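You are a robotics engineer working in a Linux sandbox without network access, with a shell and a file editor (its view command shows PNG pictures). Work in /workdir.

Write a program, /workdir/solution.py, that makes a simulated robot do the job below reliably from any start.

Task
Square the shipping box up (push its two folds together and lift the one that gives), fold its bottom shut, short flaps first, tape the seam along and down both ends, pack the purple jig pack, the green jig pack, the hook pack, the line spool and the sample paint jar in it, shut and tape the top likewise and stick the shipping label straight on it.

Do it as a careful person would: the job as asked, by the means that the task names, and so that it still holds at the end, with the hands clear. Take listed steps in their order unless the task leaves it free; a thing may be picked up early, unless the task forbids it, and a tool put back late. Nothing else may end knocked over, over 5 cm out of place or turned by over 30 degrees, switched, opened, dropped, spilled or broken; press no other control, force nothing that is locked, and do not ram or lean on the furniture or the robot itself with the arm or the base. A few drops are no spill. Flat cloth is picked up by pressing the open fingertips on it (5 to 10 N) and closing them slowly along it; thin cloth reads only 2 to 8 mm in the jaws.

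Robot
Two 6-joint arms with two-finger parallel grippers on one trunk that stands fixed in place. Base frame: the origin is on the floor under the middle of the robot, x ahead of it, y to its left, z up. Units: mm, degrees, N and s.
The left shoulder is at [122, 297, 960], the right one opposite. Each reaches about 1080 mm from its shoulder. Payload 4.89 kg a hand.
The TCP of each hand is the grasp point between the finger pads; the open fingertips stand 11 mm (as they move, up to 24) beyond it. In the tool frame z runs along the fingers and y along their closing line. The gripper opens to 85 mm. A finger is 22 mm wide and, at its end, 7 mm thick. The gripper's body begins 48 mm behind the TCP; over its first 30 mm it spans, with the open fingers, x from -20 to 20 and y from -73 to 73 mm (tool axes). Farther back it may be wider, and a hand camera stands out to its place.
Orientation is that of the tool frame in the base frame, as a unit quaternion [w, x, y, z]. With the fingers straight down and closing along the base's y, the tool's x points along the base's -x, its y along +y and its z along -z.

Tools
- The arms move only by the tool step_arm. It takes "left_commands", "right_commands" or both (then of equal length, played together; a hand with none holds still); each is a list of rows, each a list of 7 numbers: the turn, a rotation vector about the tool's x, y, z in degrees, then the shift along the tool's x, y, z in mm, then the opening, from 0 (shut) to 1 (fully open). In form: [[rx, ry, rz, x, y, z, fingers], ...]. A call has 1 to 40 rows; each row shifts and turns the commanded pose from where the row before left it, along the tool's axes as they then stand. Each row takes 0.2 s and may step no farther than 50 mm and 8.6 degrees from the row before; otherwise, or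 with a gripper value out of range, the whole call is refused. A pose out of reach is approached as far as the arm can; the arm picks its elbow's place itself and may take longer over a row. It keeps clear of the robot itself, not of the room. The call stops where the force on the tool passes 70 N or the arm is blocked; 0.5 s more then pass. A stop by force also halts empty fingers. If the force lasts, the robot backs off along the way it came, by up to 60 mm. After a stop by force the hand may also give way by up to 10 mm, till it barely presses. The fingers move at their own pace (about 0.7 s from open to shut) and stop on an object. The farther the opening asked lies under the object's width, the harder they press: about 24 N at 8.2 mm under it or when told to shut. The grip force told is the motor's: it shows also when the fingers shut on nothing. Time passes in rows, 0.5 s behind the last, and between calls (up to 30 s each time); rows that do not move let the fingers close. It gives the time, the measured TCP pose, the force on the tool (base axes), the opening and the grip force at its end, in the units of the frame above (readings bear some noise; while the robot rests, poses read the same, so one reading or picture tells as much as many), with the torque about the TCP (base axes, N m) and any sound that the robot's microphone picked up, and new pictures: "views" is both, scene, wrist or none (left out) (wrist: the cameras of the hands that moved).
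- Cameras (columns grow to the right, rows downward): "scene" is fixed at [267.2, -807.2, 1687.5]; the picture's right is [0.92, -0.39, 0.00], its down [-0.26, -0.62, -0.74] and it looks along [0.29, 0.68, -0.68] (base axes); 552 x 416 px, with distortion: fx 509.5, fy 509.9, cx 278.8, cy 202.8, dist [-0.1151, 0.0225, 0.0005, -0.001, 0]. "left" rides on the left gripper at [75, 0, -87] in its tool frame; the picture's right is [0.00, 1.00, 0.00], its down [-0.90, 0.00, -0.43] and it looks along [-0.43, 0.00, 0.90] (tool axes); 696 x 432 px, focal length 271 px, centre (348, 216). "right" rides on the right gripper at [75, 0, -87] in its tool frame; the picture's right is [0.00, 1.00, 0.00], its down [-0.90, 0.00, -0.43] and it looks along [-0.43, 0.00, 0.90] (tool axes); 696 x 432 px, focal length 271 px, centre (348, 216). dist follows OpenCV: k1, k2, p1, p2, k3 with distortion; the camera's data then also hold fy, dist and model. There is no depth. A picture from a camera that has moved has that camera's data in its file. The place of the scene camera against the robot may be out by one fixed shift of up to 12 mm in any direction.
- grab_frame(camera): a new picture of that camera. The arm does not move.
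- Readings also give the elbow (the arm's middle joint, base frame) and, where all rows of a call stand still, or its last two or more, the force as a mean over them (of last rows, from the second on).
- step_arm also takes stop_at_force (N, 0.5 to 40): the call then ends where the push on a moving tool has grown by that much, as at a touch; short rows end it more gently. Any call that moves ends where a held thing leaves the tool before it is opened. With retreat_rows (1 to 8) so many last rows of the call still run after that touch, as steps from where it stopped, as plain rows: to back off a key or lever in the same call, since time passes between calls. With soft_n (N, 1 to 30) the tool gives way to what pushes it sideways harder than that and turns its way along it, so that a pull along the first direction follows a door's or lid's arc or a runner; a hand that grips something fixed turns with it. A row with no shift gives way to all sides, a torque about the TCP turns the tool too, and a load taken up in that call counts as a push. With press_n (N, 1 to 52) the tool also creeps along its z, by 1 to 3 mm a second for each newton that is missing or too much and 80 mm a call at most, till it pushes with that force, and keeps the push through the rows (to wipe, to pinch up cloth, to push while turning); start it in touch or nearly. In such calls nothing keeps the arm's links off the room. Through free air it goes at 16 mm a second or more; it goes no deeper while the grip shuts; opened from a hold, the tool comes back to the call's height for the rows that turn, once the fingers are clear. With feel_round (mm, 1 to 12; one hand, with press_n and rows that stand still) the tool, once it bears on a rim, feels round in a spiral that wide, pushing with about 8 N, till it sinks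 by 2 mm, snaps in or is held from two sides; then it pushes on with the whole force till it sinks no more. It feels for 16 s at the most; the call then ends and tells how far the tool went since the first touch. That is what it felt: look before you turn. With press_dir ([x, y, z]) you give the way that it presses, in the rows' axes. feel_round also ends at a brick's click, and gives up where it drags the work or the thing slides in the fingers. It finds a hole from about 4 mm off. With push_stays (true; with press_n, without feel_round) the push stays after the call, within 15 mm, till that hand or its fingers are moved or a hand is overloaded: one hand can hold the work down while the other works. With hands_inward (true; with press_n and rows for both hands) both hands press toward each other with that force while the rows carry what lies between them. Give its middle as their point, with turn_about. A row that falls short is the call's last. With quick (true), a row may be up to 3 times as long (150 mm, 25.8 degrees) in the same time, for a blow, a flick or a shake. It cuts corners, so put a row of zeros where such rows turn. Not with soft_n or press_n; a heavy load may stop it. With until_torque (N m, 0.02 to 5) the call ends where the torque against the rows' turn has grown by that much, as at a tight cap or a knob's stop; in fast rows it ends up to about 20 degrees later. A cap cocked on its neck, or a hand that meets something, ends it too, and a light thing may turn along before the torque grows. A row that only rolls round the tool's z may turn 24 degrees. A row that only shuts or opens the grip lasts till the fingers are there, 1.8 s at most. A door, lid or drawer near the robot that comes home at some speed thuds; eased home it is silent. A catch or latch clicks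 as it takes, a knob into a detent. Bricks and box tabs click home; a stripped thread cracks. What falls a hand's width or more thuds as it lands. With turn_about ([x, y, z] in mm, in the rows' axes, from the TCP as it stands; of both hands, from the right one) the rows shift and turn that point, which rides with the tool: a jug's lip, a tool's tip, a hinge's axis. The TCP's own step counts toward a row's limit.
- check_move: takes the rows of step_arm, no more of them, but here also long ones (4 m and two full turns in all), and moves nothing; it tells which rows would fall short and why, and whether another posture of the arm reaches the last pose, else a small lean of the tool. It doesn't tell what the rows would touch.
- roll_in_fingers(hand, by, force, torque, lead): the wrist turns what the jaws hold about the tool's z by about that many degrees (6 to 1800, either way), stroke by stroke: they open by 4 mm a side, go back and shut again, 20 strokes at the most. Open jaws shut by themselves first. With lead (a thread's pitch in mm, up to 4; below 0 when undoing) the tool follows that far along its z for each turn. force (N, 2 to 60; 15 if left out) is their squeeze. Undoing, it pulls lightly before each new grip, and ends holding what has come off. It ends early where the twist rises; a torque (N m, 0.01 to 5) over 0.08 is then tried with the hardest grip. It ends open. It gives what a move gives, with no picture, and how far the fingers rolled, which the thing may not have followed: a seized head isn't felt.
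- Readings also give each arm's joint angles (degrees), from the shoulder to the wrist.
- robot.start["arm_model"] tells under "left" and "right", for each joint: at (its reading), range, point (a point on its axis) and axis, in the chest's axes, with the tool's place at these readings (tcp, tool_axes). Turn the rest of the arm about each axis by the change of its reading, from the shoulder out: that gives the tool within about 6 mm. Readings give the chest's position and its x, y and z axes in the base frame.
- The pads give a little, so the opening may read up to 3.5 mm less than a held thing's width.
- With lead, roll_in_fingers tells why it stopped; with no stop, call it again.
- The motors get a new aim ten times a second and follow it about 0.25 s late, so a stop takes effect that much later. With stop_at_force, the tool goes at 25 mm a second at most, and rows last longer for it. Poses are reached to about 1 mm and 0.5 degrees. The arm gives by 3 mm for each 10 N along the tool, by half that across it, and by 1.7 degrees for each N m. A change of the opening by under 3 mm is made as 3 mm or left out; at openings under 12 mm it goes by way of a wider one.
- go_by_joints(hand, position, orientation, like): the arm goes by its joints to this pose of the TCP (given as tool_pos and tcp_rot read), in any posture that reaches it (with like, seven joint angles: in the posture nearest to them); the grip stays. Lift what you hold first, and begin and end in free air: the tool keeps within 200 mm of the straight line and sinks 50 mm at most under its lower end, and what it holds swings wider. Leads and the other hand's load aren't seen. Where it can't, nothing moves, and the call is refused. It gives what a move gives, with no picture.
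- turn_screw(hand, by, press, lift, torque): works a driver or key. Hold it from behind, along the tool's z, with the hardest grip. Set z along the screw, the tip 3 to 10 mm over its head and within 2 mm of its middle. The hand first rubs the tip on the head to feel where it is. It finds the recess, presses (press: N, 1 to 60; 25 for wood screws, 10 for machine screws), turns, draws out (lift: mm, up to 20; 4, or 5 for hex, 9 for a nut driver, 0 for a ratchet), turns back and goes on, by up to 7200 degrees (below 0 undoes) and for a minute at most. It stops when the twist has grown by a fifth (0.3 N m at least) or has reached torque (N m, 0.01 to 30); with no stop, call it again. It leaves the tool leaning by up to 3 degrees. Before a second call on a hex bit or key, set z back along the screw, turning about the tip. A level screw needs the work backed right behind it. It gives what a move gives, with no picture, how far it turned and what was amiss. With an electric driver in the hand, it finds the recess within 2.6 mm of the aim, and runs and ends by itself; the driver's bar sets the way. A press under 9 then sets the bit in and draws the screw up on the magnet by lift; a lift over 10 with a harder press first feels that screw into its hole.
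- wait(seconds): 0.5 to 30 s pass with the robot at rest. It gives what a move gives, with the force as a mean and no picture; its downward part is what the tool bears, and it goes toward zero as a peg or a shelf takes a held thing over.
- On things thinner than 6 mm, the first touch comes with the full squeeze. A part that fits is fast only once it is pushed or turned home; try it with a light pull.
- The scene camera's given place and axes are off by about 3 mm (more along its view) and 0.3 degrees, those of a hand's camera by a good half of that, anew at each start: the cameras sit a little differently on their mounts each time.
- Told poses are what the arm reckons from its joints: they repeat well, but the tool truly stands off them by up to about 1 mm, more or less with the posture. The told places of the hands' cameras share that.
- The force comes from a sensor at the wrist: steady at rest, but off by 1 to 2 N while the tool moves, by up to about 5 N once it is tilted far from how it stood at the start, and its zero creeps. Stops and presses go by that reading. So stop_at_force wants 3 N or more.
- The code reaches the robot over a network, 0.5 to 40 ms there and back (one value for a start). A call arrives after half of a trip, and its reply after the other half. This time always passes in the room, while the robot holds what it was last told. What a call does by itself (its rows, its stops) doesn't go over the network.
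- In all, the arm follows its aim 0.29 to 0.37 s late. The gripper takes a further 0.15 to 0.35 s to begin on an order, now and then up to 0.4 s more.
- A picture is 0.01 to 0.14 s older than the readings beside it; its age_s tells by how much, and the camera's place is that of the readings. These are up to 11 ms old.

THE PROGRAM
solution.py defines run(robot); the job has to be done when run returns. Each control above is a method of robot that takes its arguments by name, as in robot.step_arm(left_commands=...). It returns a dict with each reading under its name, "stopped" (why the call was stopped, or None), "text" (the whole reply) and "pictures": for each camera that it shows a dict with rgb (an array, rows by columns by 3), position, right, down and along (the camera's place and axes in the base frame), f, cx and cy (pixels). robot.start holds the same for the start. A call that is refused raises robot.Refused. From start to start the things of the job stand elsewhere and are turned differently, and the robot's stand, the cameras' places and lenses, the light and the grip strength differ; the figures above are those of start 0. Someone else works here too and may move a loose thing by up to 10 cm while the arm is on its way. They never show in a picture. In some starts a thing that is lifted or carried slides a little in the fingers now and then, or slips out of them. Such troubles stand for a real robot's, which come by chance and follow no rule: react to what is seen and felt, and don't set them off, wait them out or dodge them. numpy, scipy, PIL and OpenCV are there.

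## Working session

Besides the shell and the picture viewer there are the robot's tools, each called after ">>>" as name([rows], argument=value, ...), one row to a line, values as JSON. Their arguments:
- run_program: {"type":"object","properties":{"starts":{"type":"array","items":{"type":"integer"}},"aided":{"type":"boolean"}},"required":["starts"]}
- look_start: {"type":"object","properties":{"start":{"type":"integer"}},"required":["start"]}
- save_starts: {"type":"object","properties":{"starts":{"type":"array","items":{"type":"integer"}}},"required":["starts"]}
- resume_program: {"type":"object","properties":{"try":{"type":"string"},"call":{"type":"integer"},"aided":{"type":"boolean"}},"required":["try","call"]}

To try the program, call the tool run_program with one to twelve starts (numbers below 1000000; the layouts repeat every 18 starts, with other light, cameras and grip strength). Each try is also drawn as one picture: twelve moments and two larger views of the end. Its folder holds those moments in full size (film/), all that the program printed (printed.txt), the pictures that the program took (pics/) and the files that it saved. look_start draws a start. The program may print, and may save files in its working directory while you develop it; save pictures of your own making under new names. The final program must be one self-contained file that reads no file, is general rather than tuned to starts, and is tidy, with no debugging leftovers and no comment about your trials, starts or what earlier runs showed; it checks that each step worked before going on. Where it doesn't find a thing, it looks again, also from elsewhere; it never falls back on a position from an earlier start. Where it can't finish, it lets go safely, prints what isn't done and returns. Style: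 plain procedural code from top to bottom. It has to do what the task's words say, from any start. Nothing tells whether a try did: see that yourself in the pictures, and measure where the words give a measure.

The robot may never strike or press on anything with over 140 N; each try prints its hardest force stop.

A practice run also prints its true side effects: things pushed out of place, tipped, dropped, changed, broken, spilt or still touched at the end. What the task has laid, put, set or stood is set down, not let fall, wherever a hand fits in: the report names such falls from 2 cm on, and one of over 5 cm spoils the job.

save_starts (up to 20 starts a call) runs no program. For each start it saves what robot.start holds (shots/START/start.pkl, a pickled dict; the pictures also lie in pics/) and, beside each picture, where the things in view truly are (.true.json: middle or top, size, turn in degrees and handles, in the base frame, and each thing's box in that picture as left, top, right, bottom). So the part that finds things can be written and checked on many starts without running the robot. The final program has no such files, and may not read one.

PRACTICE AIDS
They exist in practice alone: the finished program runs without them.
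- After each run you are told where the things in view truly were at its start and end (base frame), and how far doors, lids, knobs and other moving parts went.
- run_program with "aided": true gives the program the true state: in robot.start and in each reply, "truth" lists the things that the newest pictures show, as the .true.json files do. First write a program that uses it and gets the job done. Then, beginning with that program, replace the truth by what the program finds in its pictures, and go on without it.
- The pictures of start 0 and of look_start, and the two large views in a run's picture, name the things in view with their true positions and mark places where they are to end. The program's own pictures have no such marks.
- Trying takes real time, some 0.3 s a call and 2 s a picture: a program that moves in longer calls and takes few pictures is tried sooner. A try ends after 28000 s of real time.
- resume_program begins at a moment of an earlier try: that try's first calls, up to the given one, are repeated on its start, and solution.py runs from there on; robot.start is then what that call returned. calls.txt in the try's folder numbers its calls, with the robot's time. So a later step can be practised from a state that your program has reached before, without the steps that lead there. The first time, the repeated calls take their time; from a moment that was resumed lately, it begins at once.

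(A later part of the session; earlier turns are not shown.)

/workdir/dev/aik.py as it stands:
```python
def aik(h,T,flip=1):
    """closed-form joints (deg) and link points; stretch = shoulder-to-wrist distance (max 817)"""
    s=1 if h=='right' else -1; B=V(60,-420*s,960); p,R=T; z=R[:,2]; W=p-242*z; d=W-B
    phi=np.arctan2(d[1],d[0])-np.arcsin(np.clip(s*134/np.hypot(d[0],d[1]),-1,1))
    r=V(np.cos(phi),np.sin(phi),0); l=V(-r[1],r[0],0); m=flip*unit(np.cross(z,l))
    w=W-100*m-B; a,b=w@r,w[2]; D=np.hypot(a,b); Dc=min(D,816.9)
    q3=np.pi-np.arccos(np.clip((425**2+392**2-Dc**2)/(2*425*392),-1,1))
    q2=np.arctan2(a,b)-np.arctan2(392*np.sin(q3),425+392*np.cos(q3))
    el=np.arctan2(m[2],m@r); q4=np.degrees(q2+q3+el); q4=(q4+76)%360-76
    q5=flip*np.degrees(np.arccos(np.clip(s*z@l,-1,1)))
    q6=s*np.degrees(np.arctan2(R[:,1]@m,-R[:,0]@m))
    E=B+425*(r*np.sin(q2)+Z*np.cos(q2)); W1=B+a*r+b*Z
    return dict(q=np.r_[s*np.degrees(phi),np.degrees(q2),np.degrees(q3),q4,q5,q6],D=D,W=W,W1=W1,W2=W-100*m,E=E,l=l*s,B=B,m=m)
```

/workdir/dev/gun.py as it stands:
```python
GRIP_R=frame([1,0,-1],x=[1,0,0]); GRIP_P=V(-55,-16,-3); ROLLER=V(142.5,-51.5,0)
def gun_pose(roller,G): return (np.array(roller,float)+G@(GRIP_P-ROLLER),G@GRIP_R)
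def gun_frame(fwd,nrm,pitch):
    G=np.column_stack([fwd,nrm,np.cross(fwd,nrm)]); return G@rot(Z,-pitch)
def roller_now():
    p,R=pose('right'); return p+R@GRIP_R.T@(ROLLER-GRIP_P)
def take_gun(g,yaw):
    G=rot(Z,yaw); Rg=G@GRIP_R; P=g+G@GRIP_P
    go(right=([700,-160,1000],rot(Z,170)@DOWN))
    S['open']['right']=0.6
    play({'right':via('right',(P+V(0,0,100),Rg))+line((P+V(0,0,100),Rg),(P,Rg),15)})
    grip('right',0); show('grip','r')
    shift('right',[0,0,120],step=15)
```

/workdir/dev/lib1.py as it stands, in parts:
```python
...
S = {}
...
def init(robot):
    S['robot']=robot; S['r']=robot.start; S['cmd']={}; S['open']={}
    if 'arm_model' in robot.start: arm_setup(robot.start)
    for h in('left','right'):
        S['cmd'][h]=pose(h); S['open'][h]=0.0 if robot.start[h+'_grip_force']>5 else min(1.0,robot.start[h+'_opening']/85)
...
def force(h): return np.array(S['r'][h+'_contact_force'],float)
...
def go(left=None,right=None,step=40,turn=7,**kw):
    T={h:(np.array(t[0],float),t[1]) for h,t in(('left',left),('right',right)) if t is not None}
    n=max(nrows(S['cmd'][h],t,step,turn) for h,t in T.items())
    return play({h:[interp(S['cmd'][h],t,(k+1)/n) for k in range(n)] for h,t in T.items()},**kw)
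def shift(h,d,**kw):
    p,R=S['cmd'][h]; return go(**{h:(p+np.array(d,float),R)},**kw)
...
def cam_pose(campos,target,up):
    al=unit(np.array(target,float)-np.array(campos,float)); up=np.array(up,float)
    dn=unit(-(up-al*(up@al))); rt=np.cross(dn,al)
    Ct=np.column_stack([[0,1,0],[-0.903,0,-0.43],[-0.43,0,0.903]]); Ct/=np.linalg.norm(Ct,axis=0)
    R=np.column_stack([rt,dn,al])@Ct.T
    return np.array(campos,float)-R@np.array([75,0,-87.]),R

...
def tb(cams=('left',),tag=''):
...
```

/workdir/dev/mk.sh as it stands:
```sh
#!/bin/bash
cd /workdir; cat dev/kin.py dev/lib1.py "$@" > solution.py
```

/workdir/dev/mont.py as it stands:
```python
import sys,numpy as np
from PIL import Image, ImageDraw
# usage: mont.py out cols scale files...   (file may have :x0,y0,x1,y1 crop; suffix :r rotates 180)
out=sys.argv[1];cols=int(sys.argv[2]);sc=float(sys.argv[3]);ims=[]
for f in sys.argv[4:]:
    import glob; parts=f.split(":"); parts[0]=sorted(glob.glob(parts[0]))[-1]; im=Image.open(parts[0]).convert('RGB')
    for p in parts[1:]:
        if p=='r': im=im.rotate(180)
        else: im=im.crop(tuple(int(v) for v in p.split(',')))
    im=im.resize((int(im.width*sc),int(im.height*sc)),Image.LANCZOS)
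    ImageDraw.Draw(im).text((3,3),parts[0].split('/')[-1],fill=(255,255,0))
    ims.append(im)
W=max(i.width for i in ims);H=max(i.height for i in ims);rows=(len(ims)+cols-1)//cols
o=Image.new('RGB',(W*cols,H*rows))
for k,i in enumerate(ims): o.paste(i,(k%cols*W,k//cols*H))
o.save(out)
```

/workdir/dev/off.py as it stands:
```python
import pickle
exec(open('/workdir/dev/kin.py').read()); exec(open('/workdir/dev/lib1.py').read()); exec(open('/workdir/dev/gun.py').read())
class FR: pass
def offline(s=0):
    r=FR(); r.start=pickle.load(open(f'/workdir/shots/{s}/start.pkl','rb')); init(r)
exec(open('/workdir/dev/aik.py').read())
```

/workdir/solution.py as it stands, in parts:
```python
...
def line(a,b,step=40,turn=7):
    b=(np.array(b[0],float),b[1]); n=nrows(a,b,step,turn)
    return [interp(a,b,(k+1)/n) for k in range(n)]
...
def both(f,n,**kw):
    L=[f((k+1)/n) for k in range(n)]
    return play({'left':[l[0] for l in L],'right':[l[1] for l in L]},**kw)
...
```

```bash
cd /workdir; cat > dev/tp.py <<'E'
def snap(tag):
    r=S['r']; print(tag,'roller',roller_now().round(),'F',(force('right')-S['f0']).round(1),'FL',force('left').round(),*[l[7:] for l in r['text'].split('\n') if l.startswith('heard')])
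E
cat > dev/e22.py <<'E'
def run(robot):
    init(robot); S['open']['left']=0;S['open']['right']=0
    shift('left',[0,0,-4],step=3)
    G=gun_frame(X,Z,80); y=90
    go(right=gun_pose([900,-60,970],gun_frame(X,Z,65))); go(right=gun_pose([900,y,960],gun_frame(X,Z,65))); go(right=gun_pose([895,y,876],G),step=10)
    S['f0']=force('right')
    for x in (884,880,876,872):
        go(right=gun_pose([x,y,876],G),step=3); snap(x)
    tb(['left'])
    for z in (890,905,920):
        go(right=gun_pose([872,y,z],G),step=3); snap(z)
    G=gun_frame(X,Z,72)
    for x,z in((869,928),(860,932),(845,932),(830,934),(815,936),(800,937),(785,938)):
        go(right=gun_pose([x,y,z],G),step=3); snap((x,z))
    tb(['left'])
    go(right=gun_pose([785,y,1000],G),step=10);snap('up'); go(right=gun_pose([700,y-200,1020],gun_frame(X,Z,50)),step=10); snap('away')
    shift('left',[0,30,80]); go(left=cam_pose([930,230,1040],[830,90,900],Z)); tb(['left'])
E
dev/mk.sh dev/gun.py dev/tp.py dev/e22.py
```

```text
(no output)
```

>>> resume_program(try="027_start0", call=83, aided=true)

```text
start 0: the program ran to its end; ended at 213 s after 25 calls; force stops 0; side effects: wo carton front bottom is still touched; wo gun is still touched; picture: runs/030_start0/film.png
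truly, at the start (base frame, mm): shipping box middle [774.0, 290.0, 742.0], turned -90.0 degrees; jig pack middle [697.0, 589.0, 754.0], turned 168.0 degrees; shipping box inside top [734.0, 290.0, 833.0], turned -90.0 degrees; jig pack middle [698.0, 499.0, 754.0], turned -4.0 degrees; hook pack middle [681.0, -78.0, 752.0], turned -58.0 degrees; line spool middle [656.0, -291.0, 752.0], turned 163.0 degrees; sample paint jar middle [837.0, 708.0, 767.0], turned 7.0 degrees; shipping label middle [909.0, 542.0, 815.0], turned -121.0 degrees; shipping box left bottom flap middle [687.0, 320.0, 749.0], turned to 0.0 degrees (shut 90.0, open 0.0); shipping box front bottom flap middle [683.0, 290.0, 742.0], turned to 0.0 degrees (shut 90.0, open 0.0); shipping box back bottom flap middle [683.0, 110.0, 752.0], turned to 0.0 degrees (shut 90.0, open 0.0); shipping box right bottom flap middle [687.0, 80.0, 745.0], turned to -0.0 degrees (shut 90.0, open 0.0); shipping box left wall middle [774.0, 320.0, 749.0], turned to 2.0 degrees (shut 90.0, open 0.0); label feeder middle [924.0, 533.0, 777.0], turned -121.0 degrees; shipping box right wall middle [774.0, 80.0, 745.0], turned to 2.0 degrees (shut 90.0, open 0.0); shipping box back wall middle [774.0, 110.0, 752.0], turned to 178.0 degrees (shut 90.0, open 0.0)
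truly, at the end (base frame, mm): shipping box middle [814.0, 240.0, 876.0], turned 176.0 degrees; jig pack middle [697.0, 589.0, 754.0], turned 168.0 degrees; jig pack middle [698.0, 499.0, 754.0], turned -4.0 degrees; hook pack middle [681.0, -78.0, 752.0], turned -58.0 degrees; line spool middle [656.0, -291.0, 752.0], turned 163.0 degrees; sample paint jar middle [837.0, 708.0, 767.0], turned 7.0 degrees; shipping label middle [909.0, 542.0, 815.0], turned -121.0 degrees; shipping box front bottom flap middle [811.0, 197.0, 938.0], turned to 69.4 degrees (shut 90.0, open 0.0); shipping box back bottom flap middle [804.0, 93.0, 950.0], turned to 53.0 degrees (shut 90.0, open 0.0); shipping box left bottom flap middle [884.0, 143.0, 919.0], turned to 88.7 degrees (shut 90.0, open 0.0); red tape gun middle [649.0, -117.0, 1163.0], turned -10.0 degrees; shipping box right bottom flap middle [732.0, 153.0, 919.0], turned to 88.6 degrees (shut 90.0, open 0.0); shipping box left wall middle [929.0, 139.0, 876.0], turned to 89.8 degrees (shut 90.0, open 0.0); shipping box back wall middle [801.0, 56.0, 876.0], turned to 90.2 degrees (shut 90.0, open 0.0); shipping box right wall middle [686.0, 156.0, 876.0], turned to 89.8 degrees (shut 90.0, open 0.0); shipping box back top flap middle [801.0, 55.0, 785.0], turned to -1.1 degrees (shut 90.0, open 0.0)
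truly, parts that move: shipping box left bottom flap turns from 90 (shut) to 0 (open) degrees: 0 at the start, 0 to 90 on the way, 88.7 at the end; shipping box front bottom flap turns from 90 (shut) to 0 (open) degrees: 0 at the start, 0 to 85.2 on the way, 69.4 at the end; shipping box back bottom flap turns from 90 (shut) to 0 (open) degrees: 0 at the start, 0 to 90.3 on the way, 53 at the end; shipping box right bottom flap turns from 90 (shut) to 0 (open) degrees: -0 at the start, -0 to 90 on the way, 88.6 at the end; shipping box left wall turns from 90 (shut) to 0 (open) degrees: 2 at the start, 2 to 92 on the way, 89.8 at the end; shipping box right wall turns from 90 (shut) to 0 (open) degrees: 2 at the start, 2 to 92 on the way, 89.8 at the end; shipping box back wall turns from 90 (shut) to 0 (open) degrees: 178 at the start, 88 to 178 on the way, 90.2 at the end; shipping box back top flap turns from 90 (shut) to 0 (open) degrees: -1.1 at the start, -1.1 to -1.1 on the way, -1.1 at the end
884 roller [884.  90. 875.] F [ 1.2 -0.3 -0.4] FL [-2. -2. 13.]
880 roller [883.  90. 876.] F [ 3.   0.2 -0.4] FL [-3. -2. 13.]
876 roller [879.  90. 876.] F [ 3.8  0.7 -0.4] FL [-3. -2. 13.]
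872 roller [877.  90. 875.] F [ 5.5  0.5 -0.1] FL [-3. -2. 13.] rip
 t=183.1 lF[-3, -2, 13] rF[4, -1, -5] box[747, 181, 876]y180t90 bB:90 th:90 fB:78 lB:90 rB:90
890 roller [877.  90. 889.] F [ 4.   0.4 -0.7] FL [-3. -2. 13.] rip
905 roller [877.  90. 904.] F [ 4.5  0.  -0.7] FL [-2. -2. 13.] rip
920 roller [876.  90. 920.] F [ 4.2 -0.2  0.7] FL [-3. -2. 13.]
(869, 928) roller [869.  89. 927.] F [ 2.4 -0.2  0.4] FL [-2. -2. 13.]
(860, 932) roller [866.  89. 931.] F [ 6.5  0.1 -2.9] FL [-3. -2. 14.]
(845, 932) roller [856.  89. 932.] F [10.2  0.7 -4.9] FL [-7. -2. 15.]
(830, 934) roller [842.  90. 936.] F [10.2  1.3 -0.9] FL [-3. -2. 15.]
(815, 936) roller [814.  89. 936.] F [1.7 0.2 2.2] FL [-2. -2. 14.]
(800, 937) roller [799.  90. 939.] F [2.3 0.5 2. ] FL [-2. -2. 14.]
(785, 938) roller [784.  90. 940.] F [2.  0.5 2.3] FL [-2. -2. 13.]
 t=201.7 lF[-2, -2, 13] rF[1, -1, -2] box[736, 182, 876]y-179t90 bB:90 th:92 fB:83 lB:90 rB:90
up roller [ 783.   91. 1001.] F [ 0.6  0.2 -0.4] FL [-2. -2. 14.] snap
away roller [ 699. -110. 1021.] F [ 1.6  0.9 -0.2] FL [-2. -2. 13.]
RESYNC left 67.1 time_s: 212.8
 t=212.8 lF[2, -1, 4] rF[0, -1, -5] box[814, 240, 876]y176t90 bB:53 th:90 fB:69 lB:89 rB:89
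```

```bash
cd /workdir; f=runs/030_start0; L=($(ls $f/pics/*_left.png)); python3 dev/mont.py /tmp/m.png 2 0.8 ${L[1]} ${L[2]} && echo ok
```

```text
ok
```

View /tmp/m.png

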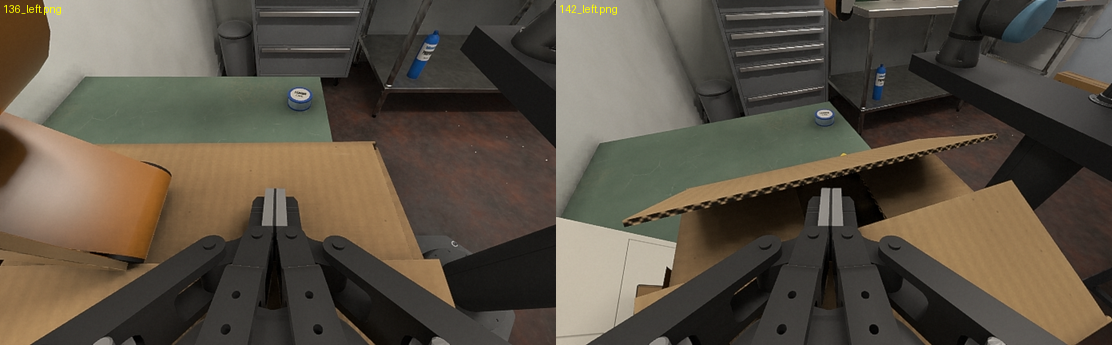

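```bash
cd /workdir
cat > dev/p0.py <<'E'
"""Square up a flat shipping box, tape its bottom, pack it, tape its top and label it."""
import cv2
import numpy as np
from scipy import ndimage, optimize
from scipy.spatial.transform import Rotation

X, Y, Z = np.eye(3)
HANDS = ('left', 'right')
bot = {}  # the robot, its last reply, and each hand's commanded pose and opening


class Trouble(Exception):
    """A step did not work."""


class Slipped(Trouble):
    """A held thing left the fingers."""


# ---------------------------------------------------------------- geometry
# A pose is a pair: position, and a matrix whose columns are the frame's axes.

def vec(*values):
    return np.array(values, float)


def unit(v):
    return v / np.linalg.norm(v)


def sin(degrees):
    return np.sin(np.radians(degrees))


def cos(degrees):
    return np.cos(np.radians(degrees))


def rot(axis, degrees):
    return Rotation.from_rotvec(np.radians(degrees) * unit(axis)).as_matrix()


def frame(z, x):
    z = unit(z)
    x = unit(x - z * (x @ z))
    return np.column_stack([x, np.cross(z, x), z])


def turn_between(a, b):
    return np.degrees(Rotation.from_matrix(a.T @ b).as_rotvec())


def blend(a, b, share):
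    turn = Rotation.from_rotvec(share * np.radians(turn_between(a[1], b[1])))
    return a[0] + share * (b[0] - a[0]), a[1] @ turn.as_matrix()


def within(base, pose):
    """A pose given in the frame `base`, in the robot's frame."""
    return base[0] + base[1] @ pose[0], base[1] @ pose[1]


def shifted(pose, by):
    return pose[0] + by, pose[1]


def touching(point, axes, spot):
    """The tool pose that puts `spot` (tool frame) on `point`."""
    return point - axes @ vec(*spot), axes


def steps(first, last, count):
    return np.linspace(first, last, count + 1)[1:]


DOWN = frame(-Z, -X)


# ---------------------------------------------------------------- moving the arms

def tool(hand):
    w, x, y, z = bot['reply'][hand + '_tcp_rot']
    return vec(*bot['reply'][hand + '_tool_pos']), Rotation.from_quat([x, y, z, w]).as_matrix()


def force(hand):
    return vec(*bot['reply'][hand + '_contact_force'])


def gap(hand):
    return bot['reply'][hand + '_opening']


def aim(hand):
    return bot['aim'][hand]


def connect(robot):
    bot.update(robot=robot, reply=robot.start, heard='')
    bot['aim'] = {hand: tool(hand) for hand in HANDS}
    bot['opening'] = {hand: min(1.0, gap(hand) / 85) for hand in HANDS}


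def rows_along(start, poses, opening):
    rows = []
    for pose in poses:
        rows.append([*turn_between(start[1], pose[1]).tolist(),
                     *(start[1].T @ (pose[0] - start[0])).tolist(), float(opening)])
        start = pose
    return rows


def subdivide(routes, step, turn):
    """Cut the hands' routes into rows, so that they reach their waypoints together."""
    legs = max(len(route) for route in routes.values())
    paths = {hand: [aim(hand)] for hand in routes}
    for leg in range(legs):
        ends = {hand: (paths[hand][-1], route[min(leg, len(route) - 1)]) for hand, route in routes.items()}
        count = max(max(np.linalg.norm(b[0] - a[0]) / step, np.linalg.norm(turn_between(a[1], b[1])) / turn)
                    for a, b in ends.values())
        for hand, (a, b) in ends.items():
            paths[hand] += [blend(a, b, share) for share in steps(0, 1, max(1, int(np.ceil(count))))]
    return {hand: path[1:] for hand, path in paths.items()}


def move(left=None, right=None, step=40, turn=7, **options):
    """Move one hand or both through a pose or a list of poses. True if a touch ended it."""
    routes = {hand: route if isinstance(route, list) else [route]
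              for hand, route in zip(HANDS, (left, right)) if route is not None}
    paths = subdivide(routes, step, turn)
    for first in range(0, len(next(iter(paths.values()))), 40):
        commands = {}
        for hand, path in paths.items():
            part = path[first:first + 40]
            commands[hand + '_commands'] = rows_along(aim(hand), part, bot['opening'][hand])
            bot['aim'][hand] = part[-1]
        reply = bot['reply'] = bot['robot'].step_arm(**commands, **options)
        bot['heard'] += ' '.join(line for line in reply['text'].split('\n') if line.startswith('heard'))
        DEBUG(reply)
        if reply['stopped']:
            bot['aim'] = {hand: tool(hand) for hand in HANDS}
            if 'left the tool' in reply['stopped']:
                raise Slipped(reply['stopped'])
            if 'stop_at_force' in options and 'limit' not in reply['stopped']:
                return True
            raise Trouble(reply['stopped'])
        for hand in paths:
            miss = np.linalg.norm(tool(hand)[0] - aim(hand)[0])
            if miss > 5 + 0.7 * np.linalg.norm(force(hand)):
                bot['aim'][hand] = tool(hand)
                raise Trouble(f'the {hand} hand fell short by {miss:.0f} mm')
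    return False


def go(hand, route, **options):
    return move(**{hand: route}, **options)


def nudge(hand, by, **options):
    return go(hand, shifted(aim(hand), by), **options)


def fingers(**openings):
    """Set the openings that the next move takes along."""
    bot['opening'].update(openings)


def grip(**openings):
    """Open or shut the fingers where the hands stand."""
    fingers(**openings)
    move(**{hand: aim(hand) for hand in openings})

E
cat > dev/dbg.py <<'E'

np.set_printoptions(precision=0, suppress=True, linewidth=200)
def DEBUG(r):
    o=[l for l in r['text'].split('\n') if not l.startswith(('left_','right_','chest','time','heard')) and l.strip()]
    if o: print('  !',' / '.join(o)[:260])
def truth(cams=('left',)):
    T={}
    for c in cams:
        r=bot['robot'].grab_frame(camera=c) if c else bot['reply']
        for t in r.get('truth',[]): T[t['name']]=t
    return T
def tb(tag='',cams=('left',)):
    T=truth(cams); o=[]
    for n,t in sorted(T.items()):
        if n=='shipping box': o.append(f"fw{[round(v) for v in t['centre']]}t{t.get('tilt')}")
        elif n=='shipping box inside': o.append(f"in{[round(v) for v in t['top']]}y{t['yaw']:.0f}")
        elif 'flap' in n and abs(t['now'])>2.5: w=n.split(); o.append(f"{w[2][0]}{w[3][0].upper()}:{t['now']:.0f}")
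        elif 'wall' in n and not any(x.startswith('th') for x in o): o.append(f"th:{180-t['now'] if 'back' in n else t['now']:.0f}")
    F=lambda h:f"{h[0]}F{force(h).round().astype(int).tolist()}o{gap(h):.0f}"
    print(tag,f"t={bot['reply']['time_s']}",F('left'),F('right'),' '.join(o),bot['heard'].replace('heard:','')); bot['heard']=''
    return T
def resume(robot,**op):
    connect(robot); fingers(**op)
E
cat > dev/p_close.py <<'E'

# ---------------------------------------------------------------- shutting four flaps
# `box` is the frame in the middle of the shut face: x along the seam, away from the robot, y to the left.

HALF_LENGTH, HALF_WIDTH = 122, 92  # from the box's middle to the middle of its walls
SHUT_TIP, HALF_OPEN_TIP, OPEN_TIP = 24, 21, 11  # how far the fingertips stand beyond the TCP


def on_flap(outward, angle, radius, along=0, clear=2):
    """A point over the outer face of the flap on the side `outward`, folded by `angle`."""
    hinge = outward * HALF_LENGTH - 6 * Z if outward[0] else outward * HALF_WIDTH - 2 * Z
    up, out = cos(angle) * Z - sin(angle) * outward, cos(angle) * outward + sin(angle) * Z
    return hinge + radius * up + clear * out + along * (Y if outward[0] else X)


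def fold_short_flaps(box):
    """Fold both short flaps at once; the left hand's open fingers end up holding both."""
    def far(angle, clear=2):
        axes = rot(Y, -15 * max(0, 1 - angle / 60)) @ rot(Z, 90) @ DOWN
        return within(box, touching(on_flap(X, angle, 70, 30, clear), axes, (0, -42.5 - 3 * sin(angle), OPEN_TIP)))

    def near(angle, clear=2):
        return within(box, touching(on_flap(-X, angle, 62, -15, clear), rot(Y, -45) @ DOWN, (-11 * cos(angle), 0, SHUT_TIP + 8 * sin(angle))))

    fingers(left=1, right=0)
    move(left=[shifted(far(0, 18), 55 * Z), far(0, 18)], right=[shifted(near(0, 40), 40 * Z), near(0, 18)])
    tb('pre')
    angles = steps(0, 92, 18)
    move(left=[far(0)] + [far(min(a, 50 + 0.5 * (a - 50))) for a in angles], right=[near(0)] + [near(a) for a in angles], step=10)
    tb('mid')
    go('left', [far(a) for a in steps(71, 93, 5)])
    tb('short')
    go('right', shifted(aim('right'), box[1] @ vec(-110, 0, 70)))


def fold_long_flaps(box):
    """Fold both long flaps; the left hand ends up holding them flat, a finger on each."""
    def right_flap(angle, along=-118):
        return within(box, (on_flap(-Y, angle, 74, along, 0), rot(X, -angle) @ frame(vec(1, 0, -0.2), -Z)))

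    def left_flap(angle, clear=2):
        return within(box, touching(on_flap(Y, angle, 66, -35, clear), DOWN, (0, 22.5 + 3 * sin(angle), HALF_OPEN_TIP)))

    fingers(right=0.5)
    go('right', right_flap(0, -185))
    go('right', right_flap(0), step=15)
    grip(right=0)
    go('right', [right_flap(a) for a in steps(0, 75, 15)])
    tb('A')
    nudge('left', 115 * Z)
    fingers(left=0.53)
    go('left', [shifted(left_flap(0, 20), 50 * Z), left_flap(0, 20)])
    go('left', [left_flap(0)] + [left_flap(a) for a in steps(0, 73, 15)], step=10)
    tb('B')
    grip(right=0.1)
    go('right', right_flap(75, -200), step=15)
    go('left', [left_flap(a) for a in steps(73, 90, 4)] + [left_flap(90, -3)])
    tb('flat')
E
cat > dev/e23.py <<'E'
def run(robot):
    resume(robot,left=0.5,right=0.5)
    R=rot(Z,-90)@DOWN
    move(left=[(vec(836,165,1060),R)],right=[(vec(600,-100,1060),DOWN)]); go('left',(vec(836,165,995),R),step=20); grip(left=0)
    go('left',[(vec(744+6*f,165-30*f,996)+rot(Z,74*f)@vec(92,0,0),rot(Z,74*f)@R) for f in steps(0,1,15)]); grip(left=0.5); nudge('left',70*Z); tb('yaw')
    box=(vec(750,135,924),rot(Z,-15))
    fold_short_flaps(box); fold_long_flaps(box)
E
cat > dev/mk2.sh <<'E'
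#!/bin/bash
cd /workdir; cat dev/p0.py dev/dbg.py "$@" > solution.py
E
chmod +x dev/mk2.sh; dev/mk2.sh dev/p_close.py dev/e23.py; python3 -c "
exec(open('solution.py').read()); print((rot(Z,90)@DOWN).round(2), (rot(Y,-45)@DOWN).round(2))"
```

```text
[[-0. -1.  0.]
 [-1.  0.  0.]
 [ 0.  0. -1.]] [[-1.  0.  1.]
 [ 0.  1.  0.]
 [-1.  0. -1.]]
```

```bash
cd /workdir; ls; ls dev runs; cat dev/p0.py dev/dbg.py dev/p_close.py dev/e23.py dev/mk2.sh
```

```text
dev
pics
runs
shots
solution.py
start0
summ.py
dev:
aik.py
dbg.py
e1.py
e10.py
e11.py
e12.py
e13.py
e14.py
e15.py
e16.py
e17.py
e18.py
e19.py
e2.py
e20.py
e21.py
e22.py
e23.py
e3.py
e4.py
e5.py
e6.py
e7.py
e8.py
e9.py
gun.py
kin.py
lib0.py
lib1.py
mk.sh
mk2.sh
mont.py
off.py
p0.py
p_close.py
sq.py
tp.py
vz.py

runs:
002_start0
003_start0
004_start0
005_start0
006_start0
007_start0
008_start0
009_start0
010_start0
011_start0
012_start0
013_start0
014_start0
015_start0
016_start0
017_start0
018_start0
019_start0
020_start0
021_start0
022_start0
023_start0
024_start0
025_start0
026_start0
027_start0
028_start0
029_start0
030_start0
"""Square up a flat shipping box, tape its bottom, pack it, tape its top and label it."""
import cv2
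import numpy as np
from scipy import ndimage, optimize
from scipy.spatial.transform import Rotation

X, Y, Z = np.eye(3)
HANDS = ('left', 'right')
bot = {}  # the robot, its last reply, and each hand's commanded pose and opening


class Trouble(Exception):
    """A step did not work."""


class Slipped(Trouble):
    """A held thing left the fingers."""


# ---------------------------------------------------------------- geometry
# A pose is a pair: position, and a matrix whose columns are the frame's axes.

def vec(*values):
    return np.array(values, float)


def unit(v):
    return v / np.linalg.norm(v)


def sin(degrees):
    return np.sin(np.radians(degrees))


def cos(degrees):
    return np.cos(np.radians(degrees))


def rot(axis, degrees):
    return Rotation.from_rotvec(np.radians(degrees) * unit(axis)).as_matrix()


def frame(z, x):
    z = unit(z)
    x = unit(x - z * (x @ z))
    return np.column_stack([x, np.cross(z, x), z])


def turn_between(a, b):
    return np.degrees(Rotation.from_matrix(a.T @ b).as_rotvec())


def blend(a, b, share):
    turn = Rotation.from_rotvec(share * np.radians(turn_between(a[1], b[1])))
    return a[0] + share * (b[0] - a[0]), a[1] @ turn.as_matrix()


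def within(base, pose):
    """A pose given in the frame `base`, in the robot's frame."""
    return base[0] + base[1] @ pose[0], base[1] @ pose[1]


def shifted(pose, by):
    return pose[0] + by, pose[1]


def touching(point, axes, spot):
    """The tool pose that puts `spot` (tool frame) on `point`."""
    return point - axes @ vec(*spot), axes


def steps(first, last, count):
    return np.linspace(first, last, count + 1)[1:]


DOWN = frame(-Z, -X)


# ---------------------------------------------------------------- moving the arms

def tool(hand):
    w, x, y, z = bot['reply'][hand + '_tcp_rot']
    return vec(*bot['reply'][hand + '_tool_pos']), Rotation.from_quat([x, y, z, w]).as_matrix()


def force(hand):
    return vec(*bot['reply'][hand + '_contact_force'])


def gap(hand):
    return bot['reply'][hand + '_opening']


def aim(hand):
    return bot['aim'][hand]


def connect(robot):
    bot.update(robot=robot, reply=robot.start, heard='')
    bot['aim'] = {hand: tool(hand) for hand in HANDS}
    bot['opening'] = {hand: min(1.0, gap(hand) / 85) for hand in HANDS}


def rows_along(start, poses, opening):
    rows = []
    for pose in poses:
        rows.append([*turn_between(start[1], pose[1]).tolist(),
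                     *(start[1].T @ (pose[0] - start[0])).tolist(), float(opening)])
        start = pose
    return rows


def subdivide(routes, step, turn):
    """Cut the hands' routes into rows, so that they reach their waypoints together."""
    legs = max(len(route) for route in routes.values())
    paths = {hand: [aim(hand)] for hand in routes}
    for leg in range(legs):
        ends = {hand: (paths[hand][-1], route[min(leg, len(route) - 1)]) for hand, route in routes.items()}
        count = max(max(np.linalg.norm(b[0] - a[0]) / step, np.linalg.norm(turn_between(a[1], b[1])) / turn)
                    for a, b in ends.values())
        for hand, (a, b) in ends.items():
            paths[hand] += [blend(a, b, share) for share in steps(0, 1, max(1, int(np.ceil(count))))]
    return {hand: path[1:] for hand, path in paths.items()}


def move(left=None, right=None, step=40, turn=7, **options):
    """Move one hand or both through a pose or a list of poses. True if a touch ended it."""
    routes = {hand: route if isinstance(route, list) else [route]
              for hand, route in zip(HANDS, (left, right)) if route is not None}
    paths = subdivide(routes, step, turn)
    for first in range(0, len(next(iter(paths.values()))), 40):
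        commands = {}
        for hand, path in paths.items():
            part = path[first:first + 40]
            commands[hand + '_commands'] = rows_along(aim(hand), part, bot['opening'][hand])
            bot['aim'][hand] = part[-1]
        reply = bot['reply'] = bot['robot'].step_arm(**commands, **options)
        bot['heard'] += ' '.join(line for line in reply['text'].split('\n') if line.startswith('heard'))
        DEBUG(reply)
        if reply['stopped']:
            bot['aim'] = {hand: tool(hand) for hand in HANDS}
            if 'left the tool' in reply['stopped']:
                raise Slipped(reply['stopped'])
            if 'stop_at_force' in options and 'limit' not in reply['stopped']:
                return True
            raise Trouble(reply['stopped'])
        for hand in paths:
            miss = np.linalg.norm(tool(hand)[0] - aim(hand)[0])
            if miss > 5 + 0.7 * np.linalg.norm(force(hand)):
                bot['aim'][hand] = tool(hand)
                raise Trouble(f'the {hand} hand fell short by {miss:.0f} mm')
    return False


def go(hand, route, **options):
    return move(**{hand: route}, **options)


def nudge(hand, by, **options):
    return go(hand, shifted(aim(hand), by), **options)


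def fingers(**openings):
    """Set the openings that the next move takes along."""
    bot['opening'].update(openings)


def grip(**openings):
    """Open or shut the fingers where the hands stand."""
    fingers(**openings)
    move(**{hand: aim(hand) for hand in openings})


np.set_printoptions(precision=0, suppress=True, linewidth=200)
def DEBUG(r):
    o=[l for l in r['text'].split('\n') if not l.startswith(('left_','right_','chest','time','heard')) and l.strip()]
    if o: print('  !',' / '.join(o)[:260])
def truth(cams=('left',)):
    T={}
    for c in cams:
        r=bot['robot'].grab_frame(camera=c) if c else bot['reply']
        for t in r.get('truth',[]): T[t['name']]=t
    return T
def tb(tag='',cams=('left',)):
    T=truth(cams); o=[]
    for n,t in sorted(T.items()):
        if n=='shipping box': o.append(f"fw{[round(v) for v in t['centre']]}t{t.get('tilt')}")
        elif n=='shipping box inside': o.append(f"in{[round(v) for v in t['top']]}y{t['yaw']:.0f}")
        elif 'flap' in n and abs(t['now'])>2.5: w=n.split(); o.append(f"{w[2][0]}{w[3][0].upper()}:{t['now']:.0f}")
        elif 'wall' in n and not any(x.startswith('th') for x in o): o.append(f"th:{180-t['now'] if 'back' in n else t['now']:.0f}")
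    F=lambda h:f"{h[0]}F{force(h).round().astype(int).tolist()}o{gap(h):.0f}"
    print(tag,f"t={bot['reply']['time_s']}",F('left'),F('right'),' '.join(o),bot['heard'].replace('heard:','')); bot['heard']=''
    return T
def resume(robot,**op):
    connect(robot); fingers(**op)

# ---------------------------------------------------------------- shutting four flaps
# `box` is the frame in the middle of the shut face: x along the seam, away from the robot, y to the left.

HALF_LENGTH, HALF_WIDTH = 122, 92  # from the box's middle to the middle of its walls
SHUT_TIP, HALF_OPEN_TIP, OPEN_TIP = 24, 21, 11  # how far the fingertips stand beyond the TCP


def on_flap(outward, angle, radius, along=0, clear=2):
    """A point over the outer face of the flap on the side `outward`, folded by `angle`."""
    hinge = outward * HALF_LENGTH - 6 * Z if outward[0] else outward * HALF_WIDTH - 2 * Z
    up, out = cos(angle) * Z - sin(angle) * outward, cos(angle) * outward + sin(angle) * Z
    return hinge + radius * up + clear * out + along * (Y if outward[0] else X)


def fold_short_flaps(box):
    """Fold both short flaps at once; the left hand's open fingers end up holding both."""
    def far(angle, clear=2):
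        axes = rot(Y, -15 * max(0, 1 - angle / 60)) @ rot(Z, 90) @ DOWN
        return within(box, touching(on_flap(X, angle, 70, 30, clear), axes, (0, -42.5 - 3 * sin(angle), OPEN_TIP)))

    def near(angle, clear=2):
        return within(box, touching(on_flap(-X, angle, 62, -15, clear), rot(Y, -45) @ DOWN, (-11 * cos(angle), 0, SHUT_TIP + 8 * sin(angle))))

    fingers(left=1, right=0)
    move(left=[shifted(far(0, 18), 55 * Z), far(0, 18)], right=[shifted(near(0, 40), 40 * Z), near(0, 18)])
    tb('pre')
    angles = steps(0, 92, 18)
    move(left=[far(0)] + [far(min(a, 50 + 0.5 * (a - 50))) for a in angles], right=[near(0)] + [near(a) for a in angles], step=10)
    tb('mid')
    go('left', [far(a) for a in steps(71, 93, 5)])
    tb('short')
    go('right', shifted(aim('right'), box[1] @ vec(-110, 0, 70)))


def fold_long_flaps(box):
    """Fold both long flaps; the left hand ends up holding them flat, a finger on each."""
    def right_flap(angle, along=-118):
        return within(box, (on_flap(-Y, angle, 74, along, 0), rot(X, -angle) @ frame(vec(1, 0, -0.2), -Z)))

    def left_flap(angle, clear=2):
        return within(box, touching(on_flap(Y, angle, 66, -35, clear), DOWN, (0, 22.5 + 3 * sin(angle), HALF_OPEN_TIP)))

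    fingers(right=0.5)
    go('right', right_flap(0, -185))
    go('right', right_flap(0), step=15)
    grip(right=0)
    go('right', [right_flap(a) for a in steps(0, 75, 15)])
    tb('A')
    nudge('left', 115 * Z)
    fingers(left=0.53)
    go('left', [shifted(left_flap(0, 20), 50 * Z), left_flap(0, 20)])
    go('left', [left_flap(0)] + [left_flap(a) for a in steps(0, 73, 15)], step=10)
    tb('B')
    grip(right=0.1)
    go('right', right_flap(75, -200), step=15)
    go('left', [left_flap(a) for a in steps(73, 90, 4)] + [left_flap(90, -3)])
    tb('flat')
def run(robot):
    resume(robot,left=0.5,right=0.5)
    R=rot(Z,-90)@DOWN
    move(left=[(vec(836,165,1060),R)],right=[(vec(600,-100,1060),DOWN)]); go('left',(vec(836,165,995),R),step=20); grip(left=0)
    go('left',[(vec(744+6*f,165-30*f,996)+rot(Z,74*f)@vec(92,0,0),rot(Z,74*f)@R) for f in steps(0,1,15)]); grip(left=0.5); nudge('left',70*Z); tb('yaw')
    box=(vec(750,135,924),rot(Z,-15))
    fold_short_flaps(box); fold_long_flaps(box)
#!/bin/bash
cd /workdir; cat dev/p0.py dev/dbg.py "$@" > solution.py
```

```bash
cd /workdir; cat dev/sq.py dev/e13.py dev/e16.py dev/gun.py
```

```text
def square(xc,yl,xw,yl2,top=80):
    def rp(P,R=DOWN): return tipat(P,R,(0,7,24))
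    def lp(P,R=DOWN): return tipat(P,R,(0,-7,24))
    yr=yl-420
    S['open']['left']=0;S['open']['right']=0
    go(right=rp([xc,yr-15,850]),left=lp([xc,yl+15,850]))
    go(right=rp([xc,yr-15,741.5]),left=lp([xc,yl+15,741.5]),step=20)
    go(right=rp([xc,yr-3,741.5]),left=lp([xc,yl+3,741.5]))
    go(right=rp([xc,yr+10,741.5]),left=lp([xc,yl-14,741.5]),step=2)
    shift('right',[0,0,18],step=3)
    go(right=rp([xc,yr+2,775]),left=lp([xc,yl,741.5]),step=3)
    def arc(t,y,x,r=180,dz=-12,R=DOWN):
        t=np.radians(t); return rp([x,y-240-r*np.cos(t)-2*np.sin(t),743+r*np.sin(t)+dz],R)
    def f1(f):
        x=xc+(xw-xc)*f; y=yl+(yl2-yl)*f
        return lp([x,y,741.5+7*f],rot(X,-36*f)@DOWN),arc(14+36*f,y,x,180-10*f,-12*(1-f),rot(X,40*f)@DOWN)
    both(f1,16)
    R=rot(X,40)@DOWN
    play({'right':[arc(t,yl2,xw,170,0,R) for t in np.arange(53,top+1,3)]})
def flapR(th,tilt,up=-1):
    t=np.radians(th); d=V(0,-np.cos(t),np.sin(t)); a=np.radians(tilt)
    return frame(X*np.cos(a)-d*np.sin(a),x=d*up)
def run(robot):
    init(robot); S['open']['left']=0
    yb=42
    def fp(th,x=628,r=90):
        t=np.radians(th); return (V(x,yb-r*np.cos(t),743+r*np.sin(t)),flapR(th,0))
    RP=frame([1,-0.2,-0.8],x=[-1,0,-1])
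    chk({'left':via('left',(V(480,330,880),RP),tipat([560,200,800],RP,(0,0,24)),tipat([622,190,760],RP,(0,0,24)),step=150,turn=30)},'pin')
    S['open']['right']=0.25
    P=via('right',(V(560,-50,850),fp(17)[1]),fp(17,570)); chk({'right':P},'in')
    play({'right':P}); go(right=fp(17),step=10); tb(tag='in'); grip('right',0); show('grip','r')
    last=17
    for top in (90,120,150):
        play({'right':[fp(t) for t in np.arange(last+5,top+1,5)]}); T=tb(tag=top); show('','r')
        play({'right':[fp(t) for t in np.arange(top-5,top-61,-5)]}); tb(tag=top-60); show('','r'); last=top-60
    go(right=fp(80),turn=4); grip('right',0.9); tb(tag='open',cams=['left','scene'])
    robot.wait(seconds=20); tb()
def flapR(th,tilt,up=-1):
    t=np.radians(th); d=V(0,-np.cos(t),np.sin(t)); a=np.radians(tilt)
    return frame(X*np.cos(a)-d*np.sin(a),x=d*up)
def run(robot):
    init(robot); S['open']['left']=0
    yb=42
    def fp(th,x=628,r=90):
        t=np.radians(th); return (V(x,yb-r*np.cos(t),743+r*np.sin(t)),flapR(th,0))
    play({'right':[fp(t) for t in np.arange(85,135,4.8)]}); S['r']=robot.wait(seconds=20)
    play({'right':[fp(t) for t in np.arange(130,89,-5)]}); tb(tag='sq')
    RL=flapR(90,15); S['open']['left']=0.5
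    play({'left':via('left',(V(560,286,880),RL),(V(565,286,850),RL),(V(628,286,833),RL))}); grip('left',0); show('grip')
    L0,R0=S['cmd']['left'],S['cmd']['right']
    def f(s):
        a=np.radians(90*s); p=V(628+(745-628)*s*s,0,740+255*np.sin(a)+93*np.cos(a)+min(12,60*s)); Q=rot(Y,90*s)
        return (p+V(0,286,0),Q@L0[1]),(p+V(0,42,0),Q@R0[1])
    both(f,18); tb(tag='up')
    go(left=(S['cmd']['left'][0]-12*Z,S['cmd']['left'][1]),right=(S['cmd']['right'][0]-12*Z,S['cmd']['right'][1]),step=4); tb(tag='down')
    grip2(0.5); tb(tag='open')
    go(left=(V(745,340,1060),rot(X,-20)@DOWN),right=(V(745,-10,1060),rot(X,20)@DOWN),views='both'); tb([None])
GRIP_R=frame([1,0,-1],x=[1,0,0]); GRIP_P=V(-55,-16,-3); ROLLER=V(142.5,-51.5,0)
def gun_pose(roller,G): return (np.array(roller,float)+G@(GRIP_P-ROLLER),G@GRIP_R)
def gun_frame(fwd,nrm,pitch):
    G=np.column_stack([fwd,nrm,np.cross(fwd,nrm)]); return G@rot(Z,-pitch)
def roller_now():
    p,R=pose('right'); return p+R@GRIP_R.T@(ROLLER-GRIP_P)
def take_gun(g,yaw):
    G=rot(Z,yaw); Rg=G@GRIP_R; P=g+G@GRIP_P
    go(right=([700,-160,1000],rot(Z,170)@DOWN))
    S['open']['right']=0.6
    play({'right':via('right',(P+V(0,0,100),Rg))+line((P+V(0,0,100),Rg),(P,Rg),15)})
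    grip('right',0); show('grip','r')
    shift('right',[0,0,120],step=15)
```

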